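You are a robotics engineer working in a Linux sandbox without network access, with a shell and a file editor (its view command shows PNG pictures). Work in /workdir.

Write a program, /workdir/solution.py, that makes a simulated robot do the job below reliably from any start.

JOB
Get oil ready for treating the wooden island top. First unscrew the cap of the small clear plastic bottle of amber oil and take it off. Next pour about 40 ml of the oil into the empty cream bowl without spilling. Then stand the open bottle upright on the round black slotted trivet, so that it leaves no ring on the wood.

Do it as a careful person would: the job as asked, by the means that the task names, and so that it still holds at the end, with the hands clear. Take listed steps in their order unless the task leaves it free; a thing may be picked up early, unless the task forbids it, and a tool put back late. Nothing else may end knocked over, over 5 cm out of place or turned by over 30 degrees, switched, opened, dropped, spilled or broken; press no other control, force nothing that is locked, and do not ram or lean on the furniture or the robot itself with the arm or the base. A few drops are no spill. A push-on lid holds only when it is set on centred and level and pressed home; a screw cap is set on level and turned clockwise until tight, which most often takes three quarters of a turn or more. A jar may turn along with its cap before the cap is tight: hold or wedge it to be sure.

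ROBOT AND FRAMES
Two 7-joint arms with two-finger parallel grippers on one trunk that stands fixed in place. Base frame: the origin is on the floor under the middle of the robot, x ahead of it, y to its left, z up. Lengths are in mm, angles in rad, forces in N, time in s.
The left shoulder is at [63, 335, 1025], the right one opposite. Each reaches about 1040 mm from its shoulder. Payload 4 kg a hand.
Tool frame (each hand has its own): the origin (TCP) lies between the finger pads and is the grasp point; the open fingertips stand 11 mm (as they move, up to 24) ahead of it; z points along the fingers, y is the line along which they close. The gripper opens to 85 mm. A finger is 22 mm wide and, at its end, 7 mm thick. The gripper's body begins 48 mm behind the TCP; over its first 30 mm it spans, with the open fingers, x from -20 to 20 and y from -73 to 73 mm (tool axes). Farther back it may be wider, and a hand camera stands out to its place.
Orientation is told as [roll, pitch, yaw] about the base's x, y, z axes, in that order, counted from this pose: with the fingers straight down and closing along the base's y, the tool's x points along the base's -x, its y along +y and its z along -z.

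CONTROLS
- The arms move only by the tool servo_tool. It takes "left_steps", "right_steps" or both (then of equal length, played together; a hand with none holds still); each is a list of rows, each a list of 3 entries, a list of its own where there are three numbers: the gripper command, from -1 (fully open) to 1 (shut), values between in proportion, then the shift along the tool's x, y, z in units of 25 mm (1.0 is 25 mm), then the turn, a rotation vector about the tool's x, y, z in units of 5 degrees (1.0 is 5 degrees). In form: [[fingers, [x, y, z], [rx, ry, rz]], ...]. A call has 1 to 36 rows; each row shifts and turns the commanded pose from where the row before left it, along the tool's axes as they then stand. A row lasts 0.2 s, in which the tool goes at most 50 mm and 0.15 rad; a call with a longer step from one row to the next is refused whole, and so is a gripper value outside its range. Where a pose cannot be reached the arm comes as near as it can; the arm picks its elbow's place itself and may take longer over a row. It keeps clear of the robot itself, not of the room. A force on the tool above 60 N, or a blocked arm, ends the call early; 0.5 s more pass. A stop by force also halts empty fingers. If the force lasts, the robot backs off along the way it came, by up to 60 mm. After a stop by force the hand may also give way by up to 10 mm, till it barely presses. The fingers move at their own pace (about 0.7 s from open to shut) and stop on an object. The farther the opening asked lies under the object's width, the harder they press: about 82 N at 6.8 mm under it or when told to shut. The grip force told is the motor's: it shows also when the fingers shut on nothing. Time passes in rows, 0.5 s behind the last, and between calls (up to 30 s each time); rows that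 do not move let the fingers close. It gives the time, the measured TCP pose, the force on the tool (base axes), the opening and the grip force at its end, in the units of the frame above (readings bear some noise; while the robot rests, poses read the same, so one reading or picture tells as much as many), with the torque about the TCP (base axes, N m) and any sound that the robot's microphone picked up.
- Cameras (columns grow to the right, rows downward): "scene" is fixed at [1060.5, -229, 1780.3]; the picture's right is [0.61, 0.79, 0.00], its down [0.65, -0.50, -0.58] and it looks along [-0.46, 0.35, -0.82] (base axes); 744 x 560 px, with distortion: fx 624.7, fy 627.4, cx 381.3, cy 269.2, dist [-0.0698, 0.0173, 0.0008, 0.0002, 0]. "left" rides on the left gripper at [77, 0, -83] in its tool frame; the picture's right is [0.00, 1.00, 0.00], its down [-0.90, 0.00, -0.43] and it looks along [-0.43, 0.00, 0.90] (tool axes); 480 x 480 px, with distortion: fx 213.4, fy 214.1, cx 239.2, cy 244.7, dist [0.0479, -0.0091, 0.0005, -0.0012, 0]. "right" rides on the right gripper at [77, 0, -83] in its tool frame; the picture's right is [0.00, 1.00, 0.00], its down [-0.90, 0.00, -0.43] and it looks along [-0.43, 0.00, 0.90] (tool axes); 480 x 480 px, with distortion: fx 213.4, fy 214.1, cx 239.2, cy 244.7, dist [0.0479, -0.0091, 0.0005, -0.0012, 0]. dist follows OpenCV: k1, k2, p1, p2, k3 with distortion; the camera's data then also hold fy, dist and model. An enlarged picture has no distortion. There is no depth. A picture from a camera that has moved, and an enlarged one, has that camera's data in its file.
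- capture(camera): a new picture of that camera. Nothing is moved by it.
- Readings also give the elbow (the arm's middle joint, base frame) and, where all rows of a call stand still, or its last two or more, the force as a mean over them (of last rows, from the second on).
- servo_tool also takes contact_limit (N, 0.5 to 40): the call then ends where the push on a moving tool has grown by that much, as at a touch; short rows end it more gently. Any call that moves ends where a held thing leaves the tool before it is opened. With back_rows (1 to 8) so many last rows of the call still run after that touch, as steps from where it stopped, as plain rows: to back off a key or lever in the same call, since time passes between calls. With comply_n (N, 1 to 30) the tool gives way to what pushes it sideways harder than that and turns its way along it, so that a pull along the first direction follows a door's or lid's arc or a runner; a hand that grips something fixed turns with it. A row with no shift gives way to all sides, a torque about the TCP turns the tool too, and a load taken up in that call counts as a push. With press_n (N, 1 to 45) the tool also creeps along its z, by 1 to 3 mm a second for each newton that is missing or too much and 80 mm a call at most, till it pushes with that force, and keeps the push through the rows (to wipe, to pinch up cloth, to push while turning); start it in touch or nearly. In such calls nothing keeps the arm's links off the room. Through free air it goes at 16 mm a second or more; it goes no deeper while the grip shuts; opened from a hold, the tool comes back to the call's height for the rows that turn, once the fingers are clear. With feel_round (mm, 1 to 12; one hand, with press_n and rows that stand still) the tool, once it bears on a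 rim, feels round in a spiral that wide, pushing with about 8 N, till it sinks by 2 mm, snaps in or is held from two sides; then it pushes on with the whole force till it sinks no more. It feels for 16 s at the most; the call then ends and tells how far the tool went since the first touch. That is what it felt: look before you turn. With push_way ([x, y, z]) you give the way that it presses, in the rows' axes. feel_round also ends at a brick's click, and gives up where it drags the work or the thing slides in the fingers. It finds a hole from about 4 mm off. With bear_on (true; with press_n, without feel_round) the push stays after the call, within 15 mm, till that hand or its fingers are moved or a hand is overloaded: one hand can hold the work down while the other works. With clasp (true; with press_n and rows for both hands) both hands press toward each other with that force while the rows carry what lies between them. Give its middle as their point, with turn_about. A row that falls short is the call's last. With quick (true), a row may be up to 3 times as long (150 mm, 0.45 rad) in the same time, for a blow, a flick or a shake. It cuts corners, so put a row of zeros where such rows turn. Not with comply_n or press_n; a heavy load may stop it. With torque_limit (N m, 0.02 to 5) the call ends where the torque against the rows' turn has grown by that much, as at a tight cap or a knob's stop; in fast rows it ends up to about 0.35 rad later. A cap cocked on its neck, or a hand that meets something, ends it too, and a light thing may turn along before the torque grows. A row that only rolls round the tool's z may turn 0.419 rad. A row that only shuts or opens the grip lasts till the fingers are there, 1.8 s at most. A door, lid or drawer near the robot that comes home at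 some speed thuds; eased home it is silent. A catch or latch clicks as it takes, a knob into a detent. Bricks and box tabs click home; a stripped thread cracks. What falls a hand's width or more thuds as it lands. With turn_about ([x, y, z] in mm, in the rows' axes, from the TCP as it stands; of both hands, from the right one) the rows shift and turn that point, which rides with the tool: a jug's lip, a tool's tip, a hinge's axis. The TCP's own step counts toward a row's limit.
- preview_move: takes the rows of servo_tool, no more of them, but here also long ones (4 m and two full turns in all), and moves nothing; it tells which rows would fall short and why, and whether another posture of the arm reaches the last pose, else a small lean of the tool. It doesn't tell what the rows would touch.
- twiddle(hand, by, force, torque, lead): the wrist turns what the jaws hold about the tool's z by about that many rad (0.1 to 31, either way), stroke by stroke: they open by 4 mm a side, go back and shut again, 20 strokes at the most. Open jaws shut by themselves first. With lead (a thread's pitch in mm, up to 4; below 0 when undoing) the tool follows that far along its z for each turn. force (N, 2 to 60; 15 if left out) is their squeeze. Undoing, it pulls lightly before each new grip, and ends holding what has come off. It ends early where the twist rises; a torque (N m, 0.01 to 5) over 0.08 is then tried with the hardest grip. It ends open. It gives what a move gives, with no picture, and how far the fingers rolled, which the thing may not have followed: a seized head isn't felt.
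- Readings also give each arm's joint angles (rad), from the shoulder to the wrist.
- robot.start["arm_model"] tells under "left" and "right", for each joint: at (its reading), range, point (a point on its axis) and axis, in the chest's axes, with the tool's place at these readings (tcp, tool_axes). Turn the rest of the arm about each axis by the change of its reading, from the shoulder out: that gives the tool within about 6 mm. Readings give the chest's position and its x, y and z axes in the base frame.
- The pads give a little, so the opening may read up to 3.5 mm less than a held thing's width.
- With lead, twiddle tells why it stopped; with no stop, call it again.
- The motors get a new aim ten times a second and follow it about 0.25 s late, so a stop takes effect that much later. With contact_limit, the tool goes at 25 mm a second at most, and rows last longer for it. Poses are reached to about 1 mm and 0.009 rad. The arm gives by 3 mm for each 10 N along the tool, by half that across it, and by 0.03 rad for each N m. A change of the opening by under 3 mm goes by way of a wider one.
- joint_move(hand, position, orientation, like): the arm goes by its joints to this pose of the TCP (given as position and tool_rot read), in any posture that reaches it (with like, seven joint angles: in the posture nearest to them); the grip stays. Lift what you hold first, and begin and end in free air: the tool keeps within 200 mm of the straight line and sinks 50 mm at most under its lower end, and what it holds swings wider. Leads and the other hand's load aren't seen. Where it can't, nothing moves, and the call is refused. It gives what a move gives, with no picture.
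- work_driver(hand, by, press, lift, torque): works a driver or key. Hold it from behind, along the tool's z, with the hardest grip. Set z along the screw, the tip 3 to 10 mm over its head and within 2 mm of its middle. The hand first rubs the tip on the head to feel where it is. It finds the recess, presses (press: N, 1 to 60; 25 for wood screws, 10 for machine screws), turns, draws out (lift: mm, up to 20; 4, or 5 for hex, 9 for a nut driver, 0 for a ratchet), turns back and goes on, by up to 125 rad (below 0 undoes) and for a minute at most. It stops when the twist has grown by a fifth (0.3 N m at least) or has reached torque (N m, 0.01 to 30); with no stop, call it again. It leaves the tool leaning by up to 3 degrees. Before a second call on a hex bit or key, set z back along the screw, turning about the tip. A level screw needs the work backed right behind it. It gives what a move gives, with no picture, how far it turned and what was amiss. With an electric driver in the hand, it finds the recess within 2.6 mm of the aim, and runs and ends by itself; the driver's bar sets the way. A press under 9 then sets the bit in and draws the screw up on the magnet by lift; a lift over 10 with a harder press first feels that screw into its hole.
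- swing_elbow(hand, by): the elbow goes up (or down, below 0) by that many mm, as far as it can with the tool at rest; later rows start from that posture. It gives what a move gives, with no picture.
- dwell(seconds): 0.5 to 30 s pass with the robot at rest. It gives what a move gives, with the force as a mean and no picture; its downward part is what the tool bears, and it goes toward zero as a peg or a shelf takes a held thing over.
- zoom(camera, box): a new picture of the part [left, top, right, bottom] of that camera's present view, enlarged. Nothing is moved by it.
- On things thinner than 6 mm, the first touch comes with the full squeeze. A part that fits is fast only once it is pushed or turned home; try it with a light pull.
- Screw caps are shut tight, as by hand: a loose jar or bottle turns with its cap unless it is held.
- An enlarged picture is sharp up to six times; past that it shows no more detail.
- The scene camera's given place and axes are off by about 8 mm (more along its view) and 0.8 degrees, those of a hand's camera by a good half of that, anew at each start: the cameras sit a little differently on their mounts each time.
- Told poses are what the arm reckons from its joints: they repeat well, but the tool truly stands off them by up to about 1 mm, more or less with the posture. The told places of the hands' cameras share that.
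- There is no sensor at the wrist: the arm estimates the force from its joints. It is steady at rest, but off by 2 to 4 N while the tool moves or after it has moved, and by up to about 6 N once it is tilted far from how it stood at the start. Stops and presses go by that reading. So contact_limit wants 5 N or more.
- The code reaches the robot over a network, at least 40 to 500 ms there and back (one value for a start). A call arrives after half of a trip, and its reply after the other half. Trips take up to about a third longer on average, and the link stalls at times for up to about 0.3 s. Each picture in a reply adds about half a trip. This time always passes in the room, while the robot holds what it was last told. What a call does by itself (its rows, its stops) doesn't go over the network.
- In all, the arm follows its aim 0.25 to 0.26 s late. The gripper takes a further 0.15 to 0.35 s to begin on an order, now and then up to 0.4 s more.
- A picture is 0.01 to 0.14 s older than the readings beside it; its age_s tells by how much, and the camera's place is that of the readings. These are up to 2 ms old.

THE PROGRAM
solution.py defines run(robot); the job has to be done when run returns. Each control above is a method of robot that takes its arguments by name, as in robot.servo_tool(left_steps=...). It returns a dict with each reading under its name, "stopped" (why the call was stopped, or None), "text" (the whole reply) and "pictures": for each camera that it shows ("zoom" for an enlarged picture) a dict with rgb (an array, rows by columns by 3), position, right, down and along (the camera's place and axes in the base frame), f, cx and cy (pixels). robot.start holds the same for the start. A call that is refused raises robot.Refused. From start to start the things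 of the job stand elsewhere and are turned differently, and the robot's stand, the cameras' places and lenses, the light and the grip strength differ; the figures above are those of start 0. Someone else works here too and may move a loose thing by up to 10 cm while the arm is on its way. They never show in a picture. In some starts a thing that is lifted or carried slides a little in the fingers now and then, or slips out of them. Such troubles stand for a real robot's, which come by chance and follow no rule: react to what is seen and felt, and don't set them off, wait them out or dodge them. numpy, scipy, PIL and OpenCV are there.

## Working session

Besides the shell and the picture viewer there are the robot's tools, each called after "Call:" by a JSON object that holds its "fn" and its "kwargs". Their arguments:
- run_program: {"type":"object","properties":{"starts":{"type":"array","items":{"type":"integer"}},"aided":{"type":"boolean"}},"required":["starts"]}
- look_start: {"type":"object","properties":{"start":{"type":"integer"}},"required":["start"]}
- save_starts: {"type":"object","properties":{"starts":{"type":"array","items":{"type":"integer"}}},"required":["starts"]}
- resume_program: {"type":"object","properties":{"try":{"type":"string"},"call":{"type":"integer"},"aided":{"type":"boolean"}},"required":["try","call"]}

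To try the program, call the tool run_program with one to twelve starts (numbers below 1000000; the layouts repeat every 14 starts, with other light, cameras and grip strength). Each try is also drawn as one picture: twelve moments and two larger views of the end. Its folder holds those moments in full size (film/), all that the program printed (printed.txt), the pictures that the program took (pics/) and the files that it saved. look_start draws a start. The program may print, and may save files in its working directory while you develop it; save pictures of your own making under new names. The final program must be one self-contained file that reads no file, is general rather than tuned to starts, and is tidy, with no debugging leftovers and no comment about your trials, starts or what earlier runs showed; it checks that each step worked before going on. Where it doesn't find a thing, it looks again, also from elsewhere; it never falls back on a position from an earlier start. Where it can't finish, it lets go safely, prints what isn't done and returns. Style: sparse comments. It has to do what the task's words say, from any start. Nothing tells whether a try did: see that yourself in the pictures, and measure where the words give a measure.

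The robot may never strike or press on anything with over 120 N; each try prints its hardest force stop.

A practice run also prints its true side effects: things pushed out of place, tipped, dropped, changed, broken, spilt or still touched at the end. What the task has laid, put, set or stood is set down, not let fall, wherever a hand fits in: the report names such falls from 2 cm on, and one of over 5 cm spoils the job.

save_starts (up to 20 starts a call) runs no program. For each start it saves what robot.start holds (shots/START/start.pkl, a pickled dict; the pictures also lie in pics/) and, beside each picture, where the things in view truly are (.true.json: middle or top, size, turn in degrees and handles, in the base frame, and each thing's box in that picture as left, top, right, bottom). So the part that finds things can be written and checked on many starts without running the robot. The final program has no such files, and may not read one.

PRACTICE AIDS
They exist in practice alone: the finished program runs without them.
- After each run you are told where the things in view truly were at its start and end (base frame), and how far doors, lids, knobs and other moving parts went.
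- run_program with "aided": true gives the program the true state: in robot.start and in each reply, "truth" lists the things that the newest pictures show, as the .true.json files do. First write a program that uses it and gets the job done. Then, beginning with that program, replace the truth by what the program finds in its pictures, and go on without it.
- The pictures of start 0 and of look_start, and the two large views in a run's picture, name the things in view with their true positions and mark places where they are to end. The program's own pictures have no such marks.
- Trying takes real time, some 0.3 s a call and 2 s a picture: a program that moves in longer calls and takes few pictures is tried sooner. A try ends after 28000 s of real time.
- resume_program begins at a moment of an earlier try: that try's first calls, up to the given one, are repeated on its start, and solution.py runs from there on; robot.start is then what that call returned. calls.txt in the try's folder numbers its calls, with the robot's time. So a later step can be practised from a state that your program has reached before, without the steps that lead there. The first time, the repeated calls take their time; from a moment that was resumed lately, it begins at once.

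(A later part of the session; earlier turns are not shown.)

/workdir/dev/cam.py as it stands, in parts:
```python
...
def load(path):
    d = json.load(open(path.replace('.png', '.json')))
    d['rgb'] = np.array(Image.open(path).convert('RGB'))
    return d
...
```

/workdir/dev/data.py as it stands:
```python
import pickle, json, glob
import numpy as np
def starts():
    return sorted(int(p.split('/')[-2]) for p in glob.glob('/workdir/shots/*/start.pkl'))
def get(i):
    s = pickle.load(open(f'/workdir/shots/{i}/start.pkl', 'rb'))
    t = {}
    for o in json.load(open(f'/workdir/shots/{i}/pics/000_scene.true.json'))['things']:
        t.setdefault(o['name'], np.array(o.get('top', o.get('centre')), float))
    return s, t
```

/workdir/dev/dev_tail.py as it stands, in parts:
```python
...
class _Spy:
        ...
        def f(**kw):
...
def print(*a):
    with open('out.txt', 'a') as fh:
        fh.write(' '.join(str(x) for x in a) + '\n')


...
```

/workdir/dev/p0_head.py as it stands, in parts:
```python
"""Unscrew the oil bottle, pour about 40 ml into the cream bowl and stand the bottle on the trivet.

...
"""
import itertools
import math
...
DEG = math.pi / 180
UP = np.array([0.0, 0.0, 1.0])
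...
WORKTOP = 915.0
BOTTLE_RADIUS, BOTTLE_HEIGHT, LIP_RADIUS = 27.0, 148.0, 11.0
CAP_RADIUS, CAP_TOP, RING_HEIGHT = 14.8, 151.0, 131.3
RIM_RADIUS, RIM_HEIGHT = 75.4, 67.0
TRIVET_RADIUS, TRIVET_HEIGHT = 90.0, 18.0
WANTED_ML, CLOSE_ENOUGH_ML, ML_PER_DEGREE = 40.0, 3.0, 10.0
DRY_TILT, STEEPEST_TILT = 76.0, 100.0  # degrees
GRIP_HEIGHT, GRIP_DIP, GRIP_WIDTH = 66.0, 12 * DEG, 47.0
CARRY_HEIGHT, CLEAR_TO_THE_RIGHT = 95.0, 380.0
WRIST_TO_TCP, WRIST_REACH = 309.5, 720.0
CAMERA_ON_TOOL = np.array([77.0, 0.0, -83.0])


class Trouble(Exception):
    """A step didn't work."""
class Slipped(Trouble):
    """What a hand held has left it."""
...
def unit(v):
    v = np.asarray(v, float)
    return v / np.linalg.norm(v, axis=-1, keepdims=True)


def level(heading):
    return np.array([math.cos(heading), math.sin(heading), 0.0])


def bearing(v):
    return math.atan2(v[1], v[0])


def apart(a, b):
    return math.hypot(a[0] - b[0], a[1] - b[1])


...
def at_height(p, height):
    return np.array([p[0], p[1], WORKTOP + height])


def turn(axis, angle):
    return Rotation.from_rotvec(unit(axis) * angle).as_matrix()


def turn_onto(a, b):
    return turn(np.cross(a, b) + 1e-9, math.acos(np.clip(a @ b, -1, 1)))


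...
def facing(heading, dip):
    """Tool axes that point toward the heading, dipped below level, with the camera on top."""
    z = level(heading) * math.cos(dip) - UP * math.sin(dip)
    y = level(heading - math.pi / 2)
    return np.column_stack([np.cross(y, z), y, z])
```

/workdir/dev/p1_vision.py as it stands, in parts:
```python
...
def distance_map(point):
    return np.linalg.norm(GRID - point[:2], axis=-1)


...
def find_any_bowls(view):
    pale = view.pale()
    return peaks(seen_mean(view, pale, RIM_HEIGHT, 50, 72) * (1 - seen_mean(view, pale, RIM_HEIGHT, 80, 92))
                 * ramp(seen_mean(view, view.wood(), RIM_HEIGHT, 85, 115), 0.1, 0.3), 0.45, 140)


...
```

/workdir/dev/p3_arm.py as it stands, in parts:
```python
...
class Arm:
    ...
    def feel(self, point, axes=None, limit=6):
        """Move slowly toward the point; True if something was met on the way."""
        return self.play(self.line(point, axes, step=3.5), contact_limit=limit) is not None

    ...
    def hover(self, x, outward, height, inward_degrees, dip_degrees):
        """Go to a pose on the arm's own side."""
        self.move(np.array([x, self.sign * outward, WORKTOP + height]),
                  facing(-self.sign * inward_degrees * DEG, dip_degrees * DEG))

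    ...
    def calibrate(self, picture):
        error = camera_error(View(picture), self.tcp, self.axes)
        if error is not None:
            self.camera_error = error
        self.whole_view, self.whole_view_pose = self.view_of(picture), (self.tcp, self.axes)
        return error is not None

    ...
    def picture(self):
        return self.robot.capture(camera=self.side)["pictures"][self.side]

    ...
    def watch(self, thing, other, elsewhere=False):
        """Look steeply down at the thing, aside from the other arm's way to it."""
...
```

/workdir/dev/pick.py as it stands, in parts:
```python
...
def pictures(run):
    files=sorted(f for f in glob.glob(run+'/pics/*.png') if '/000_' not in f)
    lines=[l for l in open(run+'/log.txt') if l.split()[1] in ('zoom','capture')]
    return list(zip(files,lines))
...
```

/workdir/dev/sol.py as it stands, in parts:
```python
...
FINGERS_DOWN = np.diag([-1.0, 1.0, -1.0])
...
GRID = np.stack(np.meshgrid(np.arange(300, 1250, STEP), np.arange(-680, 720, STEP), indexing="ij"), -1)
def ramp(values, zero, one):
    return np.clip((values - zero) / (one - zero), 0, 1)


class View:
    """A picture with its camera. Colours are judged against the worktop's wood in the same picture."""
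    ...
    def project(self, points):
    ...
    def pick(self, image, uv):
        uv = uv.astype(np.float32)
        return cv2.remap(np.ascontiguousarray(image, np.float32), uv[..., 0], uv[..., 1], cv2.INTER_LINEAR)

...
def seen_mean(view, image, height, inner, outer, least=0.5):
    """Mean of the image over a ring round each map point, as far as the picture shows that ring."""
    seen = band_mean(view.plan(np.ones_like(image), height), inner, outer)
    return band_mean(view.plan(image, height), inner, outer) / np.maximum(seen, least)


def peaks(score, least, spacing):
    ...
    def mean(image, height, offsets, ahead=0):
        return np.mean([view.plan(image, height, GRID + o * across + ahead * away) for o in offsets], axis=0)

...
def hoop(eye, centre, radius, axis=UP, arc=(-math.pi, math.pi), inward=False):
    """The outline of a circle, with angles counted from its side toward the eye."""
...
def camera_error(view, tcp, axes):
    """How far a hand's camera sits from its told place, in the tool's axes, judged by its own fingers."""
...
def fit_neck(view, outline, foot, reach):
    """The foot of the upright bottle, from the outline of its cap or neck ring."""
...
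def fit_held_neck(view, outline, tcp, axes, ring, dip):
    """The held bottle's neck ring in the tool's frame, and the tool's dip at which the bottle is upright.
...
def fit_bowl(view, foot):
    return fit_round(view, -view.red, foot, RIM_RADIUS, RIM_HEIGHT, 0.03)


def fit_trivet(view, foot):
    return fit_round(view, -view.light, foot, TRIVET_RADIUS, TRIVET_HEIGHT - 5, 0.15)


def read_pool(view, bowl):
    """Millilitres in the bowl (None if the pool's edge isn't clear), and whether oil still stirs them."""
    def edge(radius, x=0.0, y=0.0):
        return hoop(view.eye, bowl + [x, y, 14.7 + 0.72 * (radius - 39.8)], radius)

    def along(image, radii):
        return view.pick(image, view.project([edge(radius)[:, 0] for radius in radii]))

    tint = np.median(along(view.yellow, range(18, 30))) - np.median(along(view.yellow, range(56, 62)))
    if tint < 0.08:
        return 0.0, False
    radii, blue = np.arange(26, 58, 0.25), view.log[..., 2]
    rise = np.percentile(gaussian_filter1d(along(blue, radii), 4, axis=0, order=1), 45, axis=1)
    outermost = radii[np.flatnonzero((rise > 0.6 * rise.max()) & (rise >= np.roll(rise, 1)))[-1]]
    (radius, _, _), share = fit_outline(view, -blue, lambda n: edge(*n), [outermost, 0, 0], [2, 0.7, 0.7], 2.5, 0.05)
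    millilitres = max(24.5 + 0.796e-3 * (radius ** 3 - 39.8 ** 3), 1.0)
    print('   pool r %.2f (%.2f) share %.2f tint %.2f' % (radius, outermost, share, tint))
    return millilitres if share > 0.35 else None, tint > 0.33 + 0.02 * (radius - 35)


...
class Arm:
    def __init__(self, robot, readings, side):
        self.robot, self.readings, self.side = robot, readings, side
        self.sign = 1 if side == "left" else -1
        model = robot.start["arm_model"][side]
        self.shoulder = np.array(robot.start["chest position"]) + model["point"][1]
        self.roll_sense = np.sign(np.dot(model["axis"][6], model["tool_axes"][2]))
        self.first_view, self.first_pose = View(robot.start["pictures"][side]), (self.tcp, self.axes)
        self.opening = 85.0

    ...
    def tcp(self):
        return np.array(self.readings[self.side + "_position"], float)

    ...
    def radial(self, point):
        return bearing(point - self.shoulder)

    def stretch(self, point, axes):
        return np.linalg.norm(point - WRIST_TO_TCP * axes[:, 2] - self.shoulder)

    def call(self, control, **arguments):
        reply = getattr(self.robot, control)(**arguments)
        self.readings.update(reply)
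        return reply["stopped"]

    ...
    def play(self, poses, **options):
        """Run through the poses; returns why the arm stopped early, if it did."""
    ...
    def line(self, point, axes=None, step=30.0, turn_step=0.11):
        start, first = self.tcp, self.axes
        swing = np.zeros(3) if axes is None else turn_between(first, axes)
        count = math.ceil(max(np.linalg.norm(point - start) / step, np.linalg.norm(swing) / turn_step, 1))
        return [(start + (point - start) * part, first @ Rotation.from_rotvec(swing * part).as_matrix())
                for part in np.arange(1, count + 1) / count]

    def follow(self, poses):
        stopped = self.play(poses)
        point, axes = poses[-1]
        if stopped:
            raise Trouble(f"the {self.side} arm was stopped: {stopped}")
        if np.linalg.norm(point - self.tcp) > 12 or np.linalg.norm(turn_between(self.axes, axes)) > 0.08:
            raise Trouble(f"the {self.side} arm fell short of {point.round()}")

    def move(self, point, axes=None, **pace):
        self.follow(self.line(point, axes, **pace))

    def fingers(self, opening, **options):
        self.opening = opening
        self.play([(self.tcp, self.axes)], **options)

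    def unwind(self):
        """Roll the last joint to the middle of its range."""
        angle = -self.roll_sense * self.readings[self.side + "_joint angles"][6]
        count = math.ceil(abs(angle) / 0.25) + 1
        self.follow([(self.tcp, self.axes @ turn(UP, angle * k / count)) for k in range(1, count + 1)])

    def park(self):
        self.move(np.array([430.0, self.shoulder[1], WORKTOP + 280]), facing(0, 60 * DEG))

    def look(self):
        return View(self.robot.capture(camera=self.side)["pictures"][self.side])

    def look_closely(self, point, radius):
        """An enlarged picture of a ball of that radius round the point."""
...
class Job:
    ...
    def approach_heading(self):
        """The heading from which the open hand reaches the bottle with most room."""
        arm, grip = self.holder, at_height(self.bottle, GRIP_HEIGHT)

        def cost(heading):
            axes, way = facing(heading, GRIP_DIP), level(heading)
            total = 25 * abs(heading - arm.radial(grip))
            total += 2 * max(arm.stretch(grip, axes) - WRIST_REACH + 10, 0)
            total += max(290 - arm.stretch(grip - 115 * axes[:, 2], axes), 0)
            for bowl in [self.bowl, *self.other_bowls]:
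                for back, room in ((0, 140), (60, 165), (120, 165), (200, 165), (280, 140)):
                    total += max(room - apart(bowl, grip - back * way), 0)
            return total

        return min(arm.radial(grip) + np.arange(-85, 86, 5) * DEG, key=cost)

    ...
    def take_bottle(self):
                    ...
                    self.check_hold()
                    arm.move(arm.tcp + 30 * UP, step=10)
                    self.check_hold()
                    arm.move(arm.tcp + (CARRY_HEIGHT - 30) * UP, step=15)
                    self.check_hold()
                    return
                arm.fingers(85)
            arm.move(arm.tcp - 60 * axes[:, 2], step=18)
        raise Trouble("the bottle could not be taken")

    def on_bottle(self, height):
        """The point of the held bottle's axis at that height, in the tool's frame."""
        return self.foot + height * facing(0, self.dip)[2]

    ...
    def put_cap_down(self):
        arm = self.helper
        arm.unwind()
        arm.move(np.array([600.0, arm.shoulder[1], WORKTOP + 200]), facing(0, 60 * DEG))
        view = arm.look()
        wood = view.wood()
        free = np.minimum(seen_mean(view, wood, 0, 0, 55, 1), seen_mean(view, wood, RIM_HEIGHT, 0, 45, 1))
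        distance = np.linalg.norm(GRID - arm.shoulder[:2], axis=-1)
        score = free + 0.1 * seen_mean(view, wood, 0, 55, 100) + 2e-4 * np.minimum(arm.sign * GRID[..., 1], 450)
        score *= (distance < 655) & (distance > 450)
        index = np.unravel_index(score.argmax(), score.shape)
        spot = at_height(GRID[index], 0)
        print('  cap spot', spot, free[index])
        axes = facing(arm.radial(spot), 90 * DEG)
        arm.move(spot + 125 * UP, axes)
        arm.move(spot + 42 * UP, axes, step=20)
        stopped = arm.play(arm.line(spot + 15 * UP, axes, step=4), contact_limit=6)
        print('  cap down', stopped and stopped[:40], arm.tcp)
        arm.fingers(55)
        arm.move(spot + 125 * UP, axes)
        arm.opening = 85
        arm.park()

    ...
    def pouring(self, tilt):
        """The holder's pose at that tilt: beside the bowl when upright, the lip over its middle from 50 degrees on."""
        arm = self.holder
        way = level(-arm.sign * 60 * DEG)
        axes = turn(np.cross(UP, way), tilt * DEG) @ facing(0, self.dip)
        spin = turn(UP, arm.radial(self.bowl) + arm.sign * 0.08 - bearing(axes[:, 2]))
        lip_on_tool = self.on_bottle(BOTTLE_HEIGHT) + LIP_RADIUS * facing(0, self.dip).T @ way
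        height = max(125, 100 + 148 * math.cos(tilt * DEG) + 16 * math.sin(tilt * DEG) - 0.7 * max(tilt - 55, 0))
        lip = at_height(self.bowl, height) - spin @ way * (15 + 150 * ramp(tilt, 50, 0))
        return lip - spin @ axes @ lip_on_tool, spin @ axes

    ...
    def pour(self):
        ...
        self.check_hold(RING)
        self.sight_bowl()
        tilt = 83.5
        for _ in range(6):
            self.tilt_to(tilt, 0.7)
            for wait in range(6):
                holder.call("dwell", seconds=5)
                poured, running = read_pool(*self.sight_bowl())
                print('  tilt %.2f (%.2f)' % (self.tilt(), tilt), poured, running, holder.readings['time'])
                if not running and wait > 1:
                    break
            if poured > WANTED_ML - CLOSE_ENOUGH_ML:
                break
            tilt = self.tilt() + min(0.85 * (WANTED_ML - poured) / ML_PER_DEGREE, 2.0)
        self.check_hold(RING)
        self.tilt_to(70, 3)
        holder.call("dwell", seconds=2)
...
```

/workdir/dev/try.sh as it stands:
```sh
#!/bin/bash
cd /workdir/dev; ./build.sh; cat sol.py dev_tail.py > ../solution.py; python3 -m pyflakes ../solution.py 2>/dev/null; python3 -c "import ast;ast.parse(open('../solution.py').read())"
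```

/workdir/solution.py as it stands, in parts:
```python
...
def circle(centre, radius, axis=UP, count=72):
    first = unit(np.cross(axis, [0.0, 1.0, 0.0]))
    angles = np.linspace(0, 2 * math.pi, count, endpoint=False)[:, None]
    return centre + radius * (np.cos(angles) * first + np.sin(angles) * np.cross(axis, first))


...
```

```bash
cd /workdir/dev && cat > p4_job.py <<'E'


# ---------------------------------------------------------------- the job

class Job:
    def __init__(self, robot):
        self.robot = robot
        readings = dict(robot.start)
        self.arms = [Arm(robot, readings, side) for side in ("left", "right")]
        self.holder, self.helper = self.arms
        self.bottle = self.bowl = self.trivet = None
        self.obstacles = []
        self.neck = cap_outline
        self.ring, self.dip = None, GRIP_DIP  # how the bottle sits in the holder's fingers
        self.has_cap = False
        self.poured = 0.0

    # ---- finding things

    def views(self, arms):
        """Pictures of the worktop from the scene camera and from ever new places of the free hands."""
        for pose in OVERVIEWS:
            yield View(self.robot.capture(camera="scene")["pictures"]["scene"])
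            for arm in arms:
                arm.hover(*pose)
                yield arm.look()

    def search(self, finder, name, first_view, arms):
        for view in itertools.chain([first_view], self.views(arms)):
            found = finder(view)
            if found is not None:
                return found
        raise Trouble(f"the {name} was not found")

    def note_bowls(self, view):
        seen = find_any_bowls(view)
        self.obstacles = seen + [old for old in self.obstacles if all(apart(old, new) > 120 for new in seen)]

    def survey(self):
        for arm in self.arms:
            arm.unwind()
            if not arm.calibrated:
                arm.park()
                arm.calibrate(arm.picture())
        scene = View(self.robot.start["pictures"]["scene"])
        self.bottle = self.search(find_bottle, "bottle", scene, self.arms)
        self.bowl = self.search(find_bowl, "cream bowl", scene, self.arms)
        self.trivet = self.search(find_trivet, "trivet", scene, self.arms)

        def spare_reach(arm):
            return min(945 - apart(self.bowl, arm.shoulder), 1060 - apart(self.trivet, arm.shoulder),
                       1010 - apart(self.bottle, arm.shoulder))

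        self.helper, self.holder = sorted(self.arms, key=spare_reach)
        print('holder', self.holder.side, self.bottle, self.bowl, self.trivet, [a.camera_error for a in self.arms])  # DEV
        self.note_bowls(scene)
        self.note_bowls(self.holder.whole_view)
        self.helper.park()

    # ---- the bottle in the hand

    def on_bottle(self, height):
        """The point of the held bottle's axis at that height, in the tool's frame."""
        return self.ring + (height - RING_HEIGHT) * facing(0, self.dip)[2]

    def bottle_point(self, height):
        return self.holder.tcp + self.holder.axes @ self.on_bottle(height)

    def upright(self, foot, heading):
        axes = facing(heading, self.dip)
        return foot - axes @ self.on_bottle(0), axes

    def slide(self):
        return -self.on_bottle(GRIP_HEIGHT) @ facing(0, self.dip)[2]

    def check_hold(self, *outlines):
        """Measure how the bottle sits in the fingers now, and which of the outlines its neck has."""
        arm = self.holder
        if arm.width < GRIP_WIDTH + 1:
            raise Slipped("the bottle slipped out of the fingers")
        for radius in (45, 60):
            view = arm.look_closely(self.bottle_point(RING_HEIGHT - 5), radius)
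            fits = [(*fit_held_neck(view, outline, arm.tcp, arm.axes, self.ring, self.dip), outline)
                    for outline in outlines or [self.neck]]
            ring, dip, share, outline = max(fits, key=lambda fit: fit[2])
            print('  hold', ring, '%.1f' % (dip / DEG), ['%.2f' % f[2] for f in fits], arm.width)  # DEV
            if share > 0.5:
                self.ring, self.dip, self.neck = ring, dip, outline
                return True
        return False

    def carry(self, point, axes=None):
        self.holder.move(point, axes, step=20, turn_step=0.07)
        return self.check_hold()

    def lower_onto(self, spot, heading):
        """Lower the bottle till it stands on the spot; False if nothing bears it there."""
        arm = self.holder
        if self.bottle_point(0)[2] > spot[2] + 15:
            arm.move(*self.upright(spot + 15 * UP, heading), step=15)
        for _ in range(3):
            touched = arm.feel(*self.upright(spot - 9 * UP, heading))
            print('  down', touched, self.bottle_point(0) - spot)  # DEV
            if not touched or self.bottle_point(0)[2] < spot[2] + 6:
                return touched
            self.check_hold()
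        return False

    def release(self):
        arm, self.ring = self.holder, None
        arm.fingers(85)
        arm.move(arm.tcp - 90 * arm.axes[:, 2], step=15)

    # ---- taking the bottle

    def approach_heading(self):
        """The heading from which the open hand reaches the bottle with most room."""
        arm, grip = self.holder, at_height(self.bottle, GRIP_HEIGHT)

        def cost(heading):
            axes, way = facing(heading, GRIP_DIP), level(heading)
            total = 25 * abs(heading - arm.radial(grip))
            total += 2 * max(arm.stretch(grip, axes) - WRIST_REACH + 10, 0)
            total += max(290 - arm.stretch(grip - 115 * axes[:, 2], axes), 0)
            for bowl in self.obstacles:
                for back, room in ((0, 140), (60, 165), (120, 165), (200, 165), (280, 140)):
                    total += max(room - apart(bowl, grip - back * way), 0)
            return total

        return min(arm.radial(grip) + np.arange(-85, 86, 5) * DEG, key=cost)

    def face_bottle(self):
        """Hover behind the bottle till it is seen where it was expected; returns the hand's heading."""
        arm = self.holder
        if arm.axes[2, 2] < -0.5:
            # Raising the fingers in line with the arm keeps the wrist from flipping over.
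            heading, distance = arm.radial(self.bottle), max(apart(self.bottle, arm.shoulder) - 130, 580)
            arm.move(at_height(arm.shoulder + distance * level(heading), 215), facing(heading, GRIP_DIP))
        arm.move(at_height(arm.tcp, 215))
        for _ in range(4):
            heading = self.approach_heading()
            arm.move(at_height(self.bottle, 215) - 130 * level(heading), facing(heading, 18 * DEG))
            view, expected = arm.look(), self.bottle
            self.note_bowls(view)
            self.bottle = self.search(find_bottle, "bottle", view, [self.helper])
            print('  lookout', self.bottle, '%.0f %.0f' % (heading / DEG, arm.radial(self.bottle) / DEG), self.obstacles)  # DEV
            if self.helper.tcp[0] > 450:
                self.helper.park()
            if apart(expected, self.bottle) < 50 and abs(self.approach_heading() - heading) < 12 * DEG:
                break
        return heading

    def sight_cap(self, reach):
        """Update the bottle's place from a close look at its cap; False if the cap isn't there."""
        view = self.holder.look_closely(at_height(self.bottle, 138), 25 + reach)
        foot, share = fit_neck(view, cap_outline, at_height(self.bottle, 0), reach)
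        print('  cap', foot, '%.2f' % share)  # DEV
        if share > 0.5 and abs(foot[2] - WORKTOP) < 8:
            self.bottle = foot
            return True
        return False

    def close_in(self, heading):
        """Put the open fingers round the bottle, looking again at each stage."""
        arm, axes = self.holder, facing(heading, GRIP_DIP)
        if not self.sight_cap(18):
            return False
        for back in (120, 48, 0):
            if arm.play(arm.line(at_height(self.bottle, GRIP_HEIGHT) - back * axes[:, 2], axes, step=18)):
                return False
            if not self.sight_cap(12):
                return False
        if apart(self.bottle, arm.tcp) > 3:
            arm.move(at_height(self.bottle, GRIP_HEIGHT), axes, step=6)
        return True

    def lift(self):
        """Grip the bottle and raise it; False if it didn't come along properly."""
        arm = self.holder
        arm.fingers(GRIP_WIDTH)
        if not GRIP_WIDTH + 2 < arm.width < 2 * BOTTLE_RADIUS + 3 or not self.sight_cap(6):
            return False
        self.ring, self.dip = (self.bottle + RING_HEIGHT * UP - arm.tcp) @ arm.axes, GRIP_DIP
        for rise in (30, CARRY_HEIGHT - 30):
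            arm.move(arm.tcp + rise * UP, step=12)
            if not self.check_hold() or self.slide() > MOST_SLIDE:
                self.put_back()
                return False
        return True

    def put_back(self):
        if self.bottle_point(0)[2] > WORKTOP + 4:
            spot, heading = at_height(self.bottle, 0), bearing(self.holder.axes[:, 2])
            if apart(spot, self.bottle_point(0)) > 30:
                heading = self.approach_heading()
                self.carry(*self.upright(spot + CARRY_HEIGHT * UP, heading))
            self.lower_onto(spot, heading)

    def take_bottle(self):
        for _ in range(6):
            try:
                if self.close_in(self.face_bottle()) and self.lift():
                    return
            except Slipped as slip:
                print(slip)
            self.back_off()
        raise Trouble("the bottle could not be taken")

    def back_off(self):
        arm, self.ring = self.holder, None
        arm.fingers(85)
        arm.move(arm.tcp - max(120 - apart(arm.tcp, self.bottle), 1) * arm.axes[:, 2], step=15)

    # ---- the cap

    def present_bottle(self):
        """Hold the bottle between the arms, leaning toward the helper."""
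        holder, helper = self.holder, self.helper
        place = np.array([650.0, -40.0 * holder.sign, WORKTOP + CARRY_HEIGHT + GRIP_HEIGHT])
        axes = turn(level(helper.radial(place) - math.pi / 2), 18 * DEG) @ facing(holder.radial(place), self.dip)
        self.carry(place - axes @ self.on_bottle(GRIP_HEIGHT), axes)

    def fetch_bottle(self):
        for _ in range(3):
            self.take_bottle()
            try:
                self.present_bottle()
                if self.slide() <= MOST_SLIDE:
                    return
                self.put_back()
            except Slipped as slip:
                print(slip)
            self.back_off()
        raise Trouble("the bottle keeps sliding in the fingers")

    def unscrew(self):
        helper = self.helper
        for _ in range(4):
            top = self.bottle_point(CAP_TOP)
            axis = unit(top - self.bottle_point(0))
            axes = turn_onto(UP, axis) @ facing(helper.radial(top), 90 * DEG)
            helper.move(top + 48 * axis, axes)
            helper.opening = 48
            helper.move(top + 9 * axis, axes, step=10)
            stopped = helper.call("twiddle", hand=helper.side, by=-12, force=40, torque=2.0, lead=-3)
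            print('  twiddle', stopped, helper.width, helper.readings['strokes'])  # DEV
            self.has_cap = abs(helper.width - 2 * CAP_RADIUS) < 2.5 and self.draw_cap(axis)
            if not self.has_cap:
                helper.fingers(48)
                helper.move(helper.tcp + 45 * axis, step=10)
            self.check_hold(cap_outline, ring_outline)
            helper.unwind()
            if self.neck is ring_outline:
                helper.hover(600, 250, 215, 0, 60)
                return
            if self.has_cap:
                raise Trouble("the open neck can't be seen")
        raise Trouble("the cap doesn't come off")

    def draw_cap(self, axis):
        self.helper.opening = 24
        try:
            return not self.helper.feel(self.helper.tcp + 45 * axis, limit=12)
        except Slipped:
            return False

    def free_spots(self, view):
        """Bare spots of the worktop within the helper's reach, those with most room first."""
        wood, reach = view.wood(), distance_map(self.helper.shoulder)
        bare = np.minimum(seen_mean(view, wood, 0, 0, 48, 1), seen_mean(view, wood, RIM_HEIGHT, 0, 40, 1))
        allowed = ((reach > 450) & (reach < 660) & (GRID[..., 1] > -CLEAR_TO_THE_RIGHT)
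                   & (distance_map(self.bottle) > 70) & (distance_map(self.bowl) > 180))
        for part in (0.5, 0.75, 1.0):
            allowed &= distance_map(self.holder.shoulder + part * (self.holder.tcp - self.holder.shoulder)) > 230
        return peaks(allowed * (bare + 0.1 * seen_mean(view, wood, 0, 50, 110)), 0.93, 80)

    def put_cap_down(self):
        arm = self.helper
        for outward in (250, 120, 340):
            arm.hover(600, outward, 215, 0, 60)
            for spot in self.free_spots(arm.look())[:2]:
                axes = facing(arm.radial(spot), 90 * DEG)
                arm.move(spot + 135 * UP, axes)
                arm.move(spot + 45 * UP, axes, step=20)
                touched = arm.feel(spot + 18 * UP, axes)
                if touched and arm.tcp[2] > WORKTOP + 33:
                    touched = arm.feel(spot + 18 * UP, axes)
                print('  cap spot', spot, touched, arm.tcp)  # DEV
                if touched and arm.tcp[2] <= WORKTOP + 33:
                    arm.fingers(55)
                    self.has_cap = False
                arm.move(spot + 135 * UP, axes)
                if not self.has_cap:
                    return
        raise Trouble("there is no free spot for the cap")

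    def open_bottle(self):
        try:
            self.unscrew()
            self.carry(*self.pouring(0))
            if self.has_cap:
                self.put_cap_down()
        except Slipped:
            if self.holder.width < GRIP_WIDTH + 1:
                raise
            self.has_cap = False
            print("The cap slipped out of the fingers.")
        self.helper.opening = 85
        self.helper.park()

    # ---- pouring

    def pouring(self, tilt):
        """The holder's pose at that tilt: beside the bowl when upright, the lip over its middle from 50 degrees on."""
        arm = self.holder
        way = level(-arm.sign * 60 * DEG)
        axes = turn(np.cross(UP, way), tilt * DEG) @ facing(0, self.dip)
        spin = turn(UP, arm.radial(self.bowl) + arm.sign * 0.08 - bearing(axes[:, 2]))
        lip_on_tool = self.on_bottle(BOTTLE_HEIGHT) + LIP_RADIUS * facing(0, self.dip).T @ way
        height = max(125, 100 + 148 * math.cos(tilt * DEG) + 16 * math.sin(tilt * DEG) - 0.7 * max(tilt - 55, 0))
        lip = at_height(self.bowl, height) - spin @ way * (15 + 150 * ramp(tilt, 50, 0))
        return lip - spin @ axes @ lip_on_tool, spin @ axes

    def tilt(self):
        return math.acos(np.clip(self.holder.axes[2] @ facing(0, self.dip)[2], -1, 1)) / DEG

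    def tilt_to(self, tilt, step):
        tilts = np.linspace(self.tilt(), tilt, math.ceil(abs(tilt - self.tilt()) / step) + 2)[1:]
        self.holder.follow([self.pouring(t) for t in tilts])

    def locate(self, finder, fitter, name, place):
        """Watch a round thing with the helper's camera and measure where it stands."""
        for attempt in range(4):
            self.helper.watch(place, self.holder, elsewhere=attempt > 1)
            expected, watching = place, self.helper.tcp
            place = self.search(finder, name, self.helper.look_closely(place + 30 * UP, 215), [self.helper])
            print('  found', name, place)  # DEV
            if apart(place, expected) < 60 and apart(self.helper.tcp, watching) < 1:
                foot = self.sight(fitter, place)[1]
                if foot is not None:
                    return foot
        raise Trouble(f"the {name} can't be seen clearly")

    def sight(self, fitter, place):
        """A close view of a round thing, and its foot (None if it is no longer there)."""
        view = self.helper.look_closely(place + 30 * UP, 115)
        foot, share = fitter(view, at_height(place, 0))
        print('  ', fitter.__name__, foot, '%.2f' % share)  # DEV
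        return view, foot if share > 0.35 and abs(foot[2] - WORKTOP) < 12 else None

    def settled_pool(self):
        """What the bowl holds once the oil has stopped running; None if the bowl is gone."""
        readings = []
        while len(readings) < 10:
            self.holder.call("dwell", seconds=4)
            view, bowl = self.sight(fit_bowl, self.bowl)
            if bowl is None:
                return None
            poured, running = read_pool(view, bowl)
            print('  tilt %.2f' % self.tilt(), poured, running, self.holder.readings['time'])  # DEV
            readings.append(poured)
            if poured == 0:
                break
            if not running and len(readings) > 2 and None not in readings[-2:] and abs(poured - readings[-2]) < 0.6:
                break
        return next((poured for poured in reversed(readings) if poured is not None), None)

    def dose(self):
        """Tilt step by step, letting the flow die down after each; False if the pool is lost from sight."""
        while self.poured < WANTED_ML - CLOSE_ENOUGH_ML:
            tilt = self.tilt() + np.clip((WANTED_ML - self.poured) / ML_PER_DEGREE, 0.35, 2.5)
            if tilt > STEEPEST_TILT:
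                raise Trouble("too little oil shows in the bowl")
            self.tilt_to(tilt, 0.7)
            poured = self.settled_pool()
            if poured is None:
                return False
            self.poured = poured
        return True

    def right_bottle(self):
        if self.tilt() > DRY_TILT:
            self.tilt_to(70, 3)
            self.holder.call("dwell", seconds=2)
        self.tilt_to(0, 3)

    def pour(self):
        for _ in range(3):
            self.bowl = self.locate(find_bowl, fit_bowl, "cream bowl", self.bowl)
            self.carry(*self.pouring(0))
            self.tilt_to(DRY_TILT - 6, 3)
            self.check_hold()
            bowl = self.sight(fit_bowl, self.bowl)[1]
            if bowl is not None:
                self.bowl = bowl
                self.tilt_to(DRY_TILT, 1.5)
            done = bowl is not None and self.dose()
            self.right_bottle()
            print('  POURED', self.poured, read_pool(*self.sight(fit_bowl, self.bowl)))  # DEV
            if done:
                return
        raise Trouble("the oil in the bowl can't be measured")

    # ---- the trivet

    def trivet_spot(self):
        """The trivet's middle, or as near to it as the holder reaches."""
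        heading = self.holder.radial(self.trivet)
        beyond = max(apart(self.trivet, self.holder.shoulder) - 1022, 0)
        if beyond > TRIVET_RADIUS - BOTTLE_RADIUS - 5:
            raise Trouble("the trivet is out of reach")
        return at_height(self.trivet, TRIVET_HEIGHT) - beyond * level(heading), heading

    def trivet_stayed(self):
        trivet = self.sight(fit_trivet, self.trivet)[1]
        return trivet is not None and apart(trivet, self.trivet) < 10

    def stand_on_trivet(self):
        holder = self.holder
        self.helper.park()
        for _ in range(4):
            heading, distance = holder.radial(self.trivet), max(apart(self.trivet, holder.shoulder) - 190, 620)
            self.carry(*self.upright(at_height(holder.shoulder + distance * level(heading), CARRY_HEIGHT), heading))
            self.trivet = self.locate(find_trivet, fit_trivet, "trivet", self.trivet)
            spot, heading = self.trivet_spot()
            self.carry(*self.upright(at_height(spot, CARRY_HEIGHT), heading))
            if self.trivet_stayed() and self.lower_onto(spot, heading) and self.trivet_stayed():
                break
            holder.move(*self.upright(at_height(spot, CARRY_HEIGHT), heading), step=15)
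        else:
            raise Trouble("the bottle could not be lowered onto the trivet")
        self.release()
        foot, share = fit_neck(holder.look_closely(spot + RING_HEIGHT * UP, 45), ring_outline, spot, 18)
        print('  standing', foot - spot, '%.2f' % share)  # DEV
        holder.move(holder.tcp + 120 * UP - 60 * level(heading))
        if share < 0.4 or abs(foot[2] - spot[2]) > 8:
            raise Trouble("the bottle isn't seen standing on the trivet")

    # ---- giving up

    def free_helper(self):
        arm = self.helper
        if self.has_cap:
            self.put_cap_down()
        arm.fingers(85)
        arm.move(at_height(arm.tcp, max(arm.tcp[2] - WORKTOP + 50, 215)))
        arm.park()

    def free_holder(self):
        if self.ring is None:
            return
        if self.holder.width > GRIP_WIDTH + 1:
            if self.tilt() > 30:
                self.right_bottle()
            if self.neck is ring_outline:
                with contextlib.suppress(Trouble):
                    self.stand_on_trivet()
            if self.ring is None:
                return
            self.put_back()
        self.release()


def run(robot):
    job = Job(robot)
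    steps = [("find the bottle, bowl and trivet", job.survey), ("pick the bottle up", job.fetch_bottle),
             ("take the cap off", job.open_bottle), ("pour the oil", job.pour),
             ("stand the bottle on the trivet", job.stand_on_trivet)]
    try:
        while steps:
            steps[0][1]()
            steps.pop(0)
    except (Trouble, robot.Refused) as trouble:
        print(f"Stopped: {trouble}. Not done: {'; '.join(name for name, _ in steps)}.")
        for let_go in (job.free_helper, job.free_holder):
            try:
                let_go()
            except (Trouble, robot.Refused) as further:
                print(f"While letting go: {further}.")
    else:
        print(f"Done: the cap is off, {job.poured:.0f} ml are in the bowl and the bottle stands on the trivet.")
E
python3 - <<'E'
s=open('/workdir/dev/p0_head.py').read()
s=s.replace("import itertools","import contextlib\nimport itertools")
s=s.replace("GRIP_HEIGHT, GRIP_DIP, GRIP_WIDTH = 66.0, 12 * DEG, 47.0","GRIP_HEIGHT, GRIP_DIP, GRIP_WIDTH, MOST_SLIDE = 66.0, 12 * DEG, 47.0, 15.0")
s=s.replace("CAMERA_ON_TOOL = np.array([77.0, 0.0, -83.0])\n","CAMERA_ON_TOOL = np.array([77.0, 0.0, -83.0])\nOVERVIEWS = [(520, 335, 300, 10, 35), (560, 220, 340, 25, 40), (640, 330, 340, 40, 35)]  # as in Arm.hover\n")
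open('/workdir/dev/p0_head.py','w').write(s)
s=open('/workdir/dev/p2_fit.py').read()
s=s.replace("share, tint))\n","share, tint))  # DEV\n")
open('/workdir/dev/p2_fit.py','w').write(s)
E
cat > build.sh <<'E'
#!/bin/bash
cd /workdir/dev; cat p[0-9]_*.py > sol.py; [ -n "$1" ] && grep -v '# DEV$' sol.py > $1; true
E
./try.sh; cat t_pool.py; ls ../runs/009_start0 | head -20
```

```text
from sol import *
import pickle, glob, cam
np.set_printoptions(precision=1,suppress=True,linewidth=200)
pics=[(f,pickle.load(open(f,'rb'))[0]) for f in sorted(glob.glob('../runs/009_start0/[ot]*.pkl')) if 'own' not in f]
pics+=[(f,cam.load(f)) for f in sorted(glob.glob('../runs/008_start0/pics/*zoom.png')) if f[-12:-9] not in('043','081')]
for f,p in pics:
    v=View(p)
    b,q=fit_thing(v,-v.red,BOWL,[792,242,915],15,0.04,10)
    print(f[-14:],b,'%.2f'%q,read_pool(v,b))
calls.txt
film
film.png
obl0.pkl
obl1.pkl
obl2.pkl
obl3.pkl
obl4.pkl
own0.pkl
own1.pkl
own2.pkl
own3.pkl
own4.pkl
pics
printed.txt
side0.pkl
side1.pkl
side2.pkl
side3.pkl
side4.pkl
```

```bash
cd /workdir/dev && cat > t_pool.py <<'E'
from sol import *
import sol, pickle, glob, cam, pick
from data import get
sol.print=lambda *a:None
np.set_printoptions(precision=1,suppress=True,linewidth=200)
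for f in sorted(glob.glob('../runs/009_start0/[ot]*.pkl')):
    if 'own' in f: continue
    v=View(pickle.load(open(f,'rb'))[0]); b,q=fit_bowl(v,np.array([792.,242,915])+[9,-7,0])
    print(f[-8:],b,'%.2f'%q,read_pool(v,b))
for i in (7,8,9,3):
    run=f'../runs/013_start{i}'; s,t=get(i); side='right'
    v=View(s['pictures'][side]); tcp=np.array(s[side+'_position']); axes=Rotation.from_euler('xyz',s[side+'_tool_rot']).as_matrix()@FINGERS_DOWN
    cal=camera_error(v,tcp,axes); mount=v.axes@axes; B=[];T=[]
    for f,l in pick.pictures(run):
        if 'zoom' not in f or "'right'" not in l: continue
        v=View(cam.load(f)); v.eye+=v.axes.T@mount@cal
        for name,fit,L in (('prep bowl',fit_bowl,B),('trivet',fit_trivet,T)):
            p=at_height(t[name],0)
            if abs(v.project(p+25*UP)-240).max()<60:
                b,q=fit(v,p+[9,-7,0]); L.append([*(b-p),q*100]+([read_pool(v,b)[0] or 0] if L is B else []))
    B=np.array(B); print(i,'bowl',B[:,:4].mean(0),B[:,:4].std(0),B[:,3].min(),B[:,4][:22]); print('  trivet',np.array(T).tolist().__repr__()[:0],np.array(T).ravel())
E
python3 t_pool.py
```

```text
obl0.pkl [787.5 238.6 915.2] 0.79 (0.0, False)
obl1.pkl [787.2 238.6 915. ] 0.80 (np.float64(25.068604484808766), np.False_)
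obl2.pkl [787.6 238.8 915.2] 0.80 (np.float64(43.44857898961599), np.False_)
obl3.pkl [787.5 238.6 915.2] 0.80 (np.float64(54.52811746630573), np.False_)
obl4.pkl [787.4 238.6 915.1] 0.79 (np.float64(64.15438583922987), np.False_)
top0.pkl [791.2 237.2 915.2] 0.89 (0.0, False)
top1.pkl [791.1 237.1 915. ] 0.91 (np.float64(25.499587723498472), np.False_)
top2.pkl [791.3 237.  915.2] 0.93 (np.float64(44.16708896631829), np.False_)
top3.pkl [791.  237.3 915. ] 0.89 (np.float64(55.247079568614396), np.False_)
top4.pkl [791.1 237.2 915.1] 0.90 (np.float64(64.71340346675596), np.False_)
7 bowl [ 1.7  1.1 -1.2 89.2] [0.1 0.2 0.3 3.8] 82.85714285714286 [ 0.   0.   0.   0.   0.   0.   9.6 19.8 20.8 21.2 22.2 35.1 35.9 35.8 35.8 50.5 43.6 43.7 43.6]
  trivet  [-0.3 -0.3  3.7 84.3  0.  -0.3  3.5 85.7 -0.2 -1.   2.8 61.4 -0.1 -1.   2.4 51.4]
8 bowl [ 1.5  4.1  0.5 69.1] [0.1 0.2 0.4 1.3] 67.14285714285714 [ 0.   0.   0.   8.9 10.  19.2 23.5 36.1 36.1 49.2 44.1 43.3 43.3]
  trivet  [ 2.9  1.1 -3.6 54.3  1.3 -1.5 -1.3 40.   1.7 -1.9 -2.1 37.1  2.3  0.4  1.9 44.3]
9 bowl [ 1.  -2.6 -2.8 94.3] [0.1 0.2 0.3 2. ] 91.42857142857143 [ 0.   0.   0.   8.9 16.4 16.6 22.6 25.9 38.8 39.2]
  trivet  [-3.2 -4.   2.4 91.4 -2.4 -3.9  1.6 91.4 -3.1 -3.9  2.2 60.  -2.9 -4.3  1.6 57.1]
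3 bowl [ 1.6 -0.1 -1.3 76.4] [0.1 0.3 0.2 1.6] 74.28571428571429 [0. 0. 0. 0. 0. 0. 0. 0. 0. 0. 0. 0. 0. 0. 0. 0. 0. 0. 0. 0. 0. 0.]
  trivet  [ 1.3 -2.9  2.5 75.7  1.1 -1.5  2.5 81.4  0.8 -2.6  2.3 52.9  0.9 -2.4  1.6 50. ]
```

```bash
cd /workdir/dev && cat > t_triv.py <<'E'
from sol import *
import sol, pickle, glob, cam, pick
from data import get
ims=[]
for i in (7,8,9,3):
    run=f'../runs/013_start{i}'; s,t=get(i); side='right'; k=0
    v=View(s['pictures'][side]); tcp=np.array(s[side+'_position']); axes=Rotation.from_euler('xyz',s[side+'_tool_rot']).as_matrix()@FINGERS_DOWN
    cal=camera_error(v,tcp,axes); mount=v.axes@axes
    for f,l in pick.pictures(run):
        if 'zoom' not in f or "'right'" not in l: continue
        pic=cam.load(f); v=View(pic); v.eye+=v.axes.T@mount@cal; p=at_height(t['trivet'],0)
        if abs(v.project(p+25*UP)-240).max()<60:
            k+=1
            b,q=fit_trivet(v,p+[9,-7,0]); print(i,(b-p).round(1),'%.2f'%q,end=' | ')
            if k in (2,4):
                im=pic['rgb'].copy()
                for u in v.project(sol.trivet_outline(v.eye,b)[:,0] if hasattr(sol,'trivet_outline') else hoop(v.eye,b+13*UP,90)[:,0]): cv2.circle(im,(int(u[0]+.5),int(u[1]+.5)),1,(0,255,0),-1)
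                ims.append(im[50:430])
cv2.imwrite('/tmp/a.png',np.vstack([np.hstack(ims[k::2]) for k in range(2)])[...,::-1])
E
python3 t_triv.py
```

```text
7 [-0.3 -0.3  3.7] 0.84 | 7 [ 0.  -0.3  3.5] 0.86 | 7 [-0.2 -1.   2.8] 0.61 | 7 [-0.1 -1.   2.4] 0.51 | 8 [ 2.9  1.1 -3.6] 0.54 | 8 [ 1.3 -1.5 -1.3] 0.40 | 8 [ 1.7 -1.9 -2.1] 0.37 | 8 [2.3 0.4 1.9] 0.44 | 9 [-3.2 -4.   2.4] 0.91 | 9 [-2.4 -3.9  1.6] 0.91 | 9 [-3.1 -3.9  2.2] 0.60 | 9 [-2.9 -4.3  1.6] 0.57 | 3 [ 1.3 -2.9  2.5] 0.76 | 3 [ 1.1 -1.5  2.5] 0.81 | 3 [ 0.8 -2.6  2.3] 0.53 | 3 [ 0.9 -2.4  1.6] 0.50 | 
```

View /tmp/a.png

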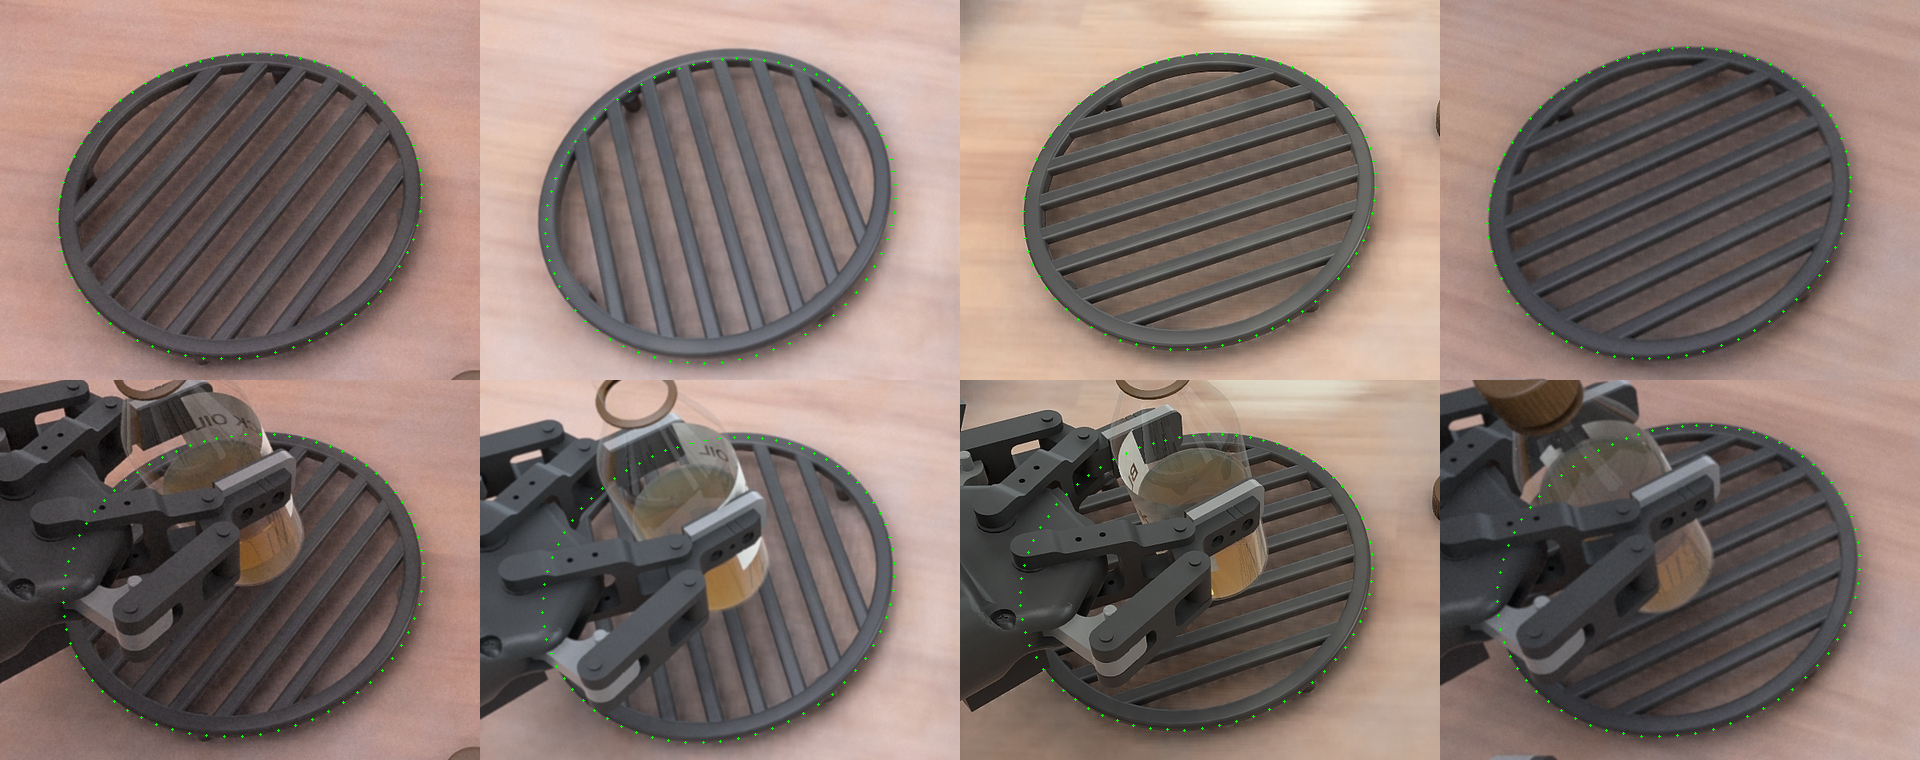

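```bash
cd /workdir/dev && for t in "-view.red, foot, TRIVET_RADIUS, TRIVET_HEIGHT - 4, 0.03" "-view.red - 0.15 * view.light, foot, TRIVET_RADIUS, TRIVET_HEIGHT - 4, 0.05" "-view.red - 0.15 * view.light, foot, TRIVET_RADIUS + 1, TRIVET_HEIGHT - 3, 0.05"; do python3 - "$t" <<'E'
import sys,re
s=open('p2_fit.py').read()
s=re.sub(r"(def fit_trivet\(view, foot\):\n    return fit_round\(view, ).*\)",lambda m:m[1]+sys.argv[1]+")",s)
open('p2_fit.py','w').write(s)
E
./build.sh; python3 t_triv.py; echo; done
```

```text
7 [ 3.1  0.9 -1.8] 0.97 | 7 [ 2.3  0.4 -0.3] 1.00 | 7 [ 2.2  0.7 -0.1] 0.76 | 7 [ 2.3  0.5 -0.3] 0.77 | 8 [3.9 1.8 0.9] 1.00 | 8 [3.2 1.1 2.4] 1.00 | 8 [3.1 1.4 2.6] 0.77 | 8 [3.1 1.5 2.3] 0.64 | 9 [ 0.6 -2.4 -3.3] 1.00 | 9 [-0.1 -3.1 -2.1] 1.00 | 9 [ 0.  -3.  -2.3] 0.73 | 9 [-0.2 -2.9 -2. ] 0.66 | 3 [ 3.1 -1.8 -1.8] 0.97 | 3 [ 2.2 -1.2  0.1] 0.99 | 3 [ 1.9 -1.   0.4] 0.71 | 3 [ 2.  -0.9  0.3] 0.73 | 
7 [1.  0.2 0.8] 0.99 | 7 [1.2 0.1 1.2] 0.96 | 7 [1.1 0.2 1. ] 0.77 | 7 [1.  0.3 1.3] 0.73 | 8 [2.7 1.1 2.9] 0.97 | 8 [2.5 0.7 3.4] 0.99 | 8 [2.4 1.  3.3] 0.74 | 8 [2.7 0.9 1.8] 0.59 | 9 [-1.5 -3.2 -0.7] 1.00 | 9 [-1.4 -3.5 -0.6] 1.00 | 9 [-1.5 -3.4 -0.5] 0.76 | 9 [-1.3 -3.3 -0.6] 0.66 | 3 [ 1.9 -2.7  0.3] 1.00 | 3 [ 1.5 -1.7  1.1] 0.99 | 3 [ 1.4 -1.3  1.3] 0.73 | 3 [ 1.6 -1.2  1. ] 0.71 | 
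7 [ 3.1  1.  -3.5] 0.99 | 7 [ 3.4  1.1 -3.4] 0.99 | 7 [ 3.4  1.4 -3.5] 0.76 | 7 [ 3.   1.4 -2.9] 0.69 | 8 [ 4.2  2.1 -0.9] 1.00 | 8 [ 4.2  1.8 -0.7] 0.99 | 8 [ 4.3  2.3 -1. ] 0.74 | 8 [ 4.1  2.2 -1. ] 0.67 | 9 [ 0.8 -2.2 -5.4] 1.00 | 9 [ 1.1 -2.4 -5.5] 1.00 | 9 [ 1.1 -2.3 -5.4] 0.76 | 9 [ 1.1 -2.1 -5.5] 0.66 | 3 [ 3.6 -1.2 -4.2] 1.00 | 3 [ 3.3 -0.1 -3.4] 0.94 | 3 [ 2.9  0.3 -3.1] 0.70 | 3 [ 3.2  0.3 -3.4] 0.71 | 
```

```bash
cd /workdir/dev && python3 - <<'E'
import re
s=open('p2_fit.py').read()
s=re.sub(r"(def fit_trivet\(view, foot\):\n    return fit_round\(view, ).*\)",lambda m:m[1]+"-view.red - 0.15 * view.light, foot, TRIVET_RADIUS, TRIVET_HEIGHT - 4, 0.05)",s)
open('p2_fit.py','w').write(s)
s=open('p4_job.py').read()
s=s.replace("foot if share > 0.35 and","foot if share > 0.45 and")
open('p4_job.py','w').write(s)
E
./try.sh
```

```text
(no output)
```

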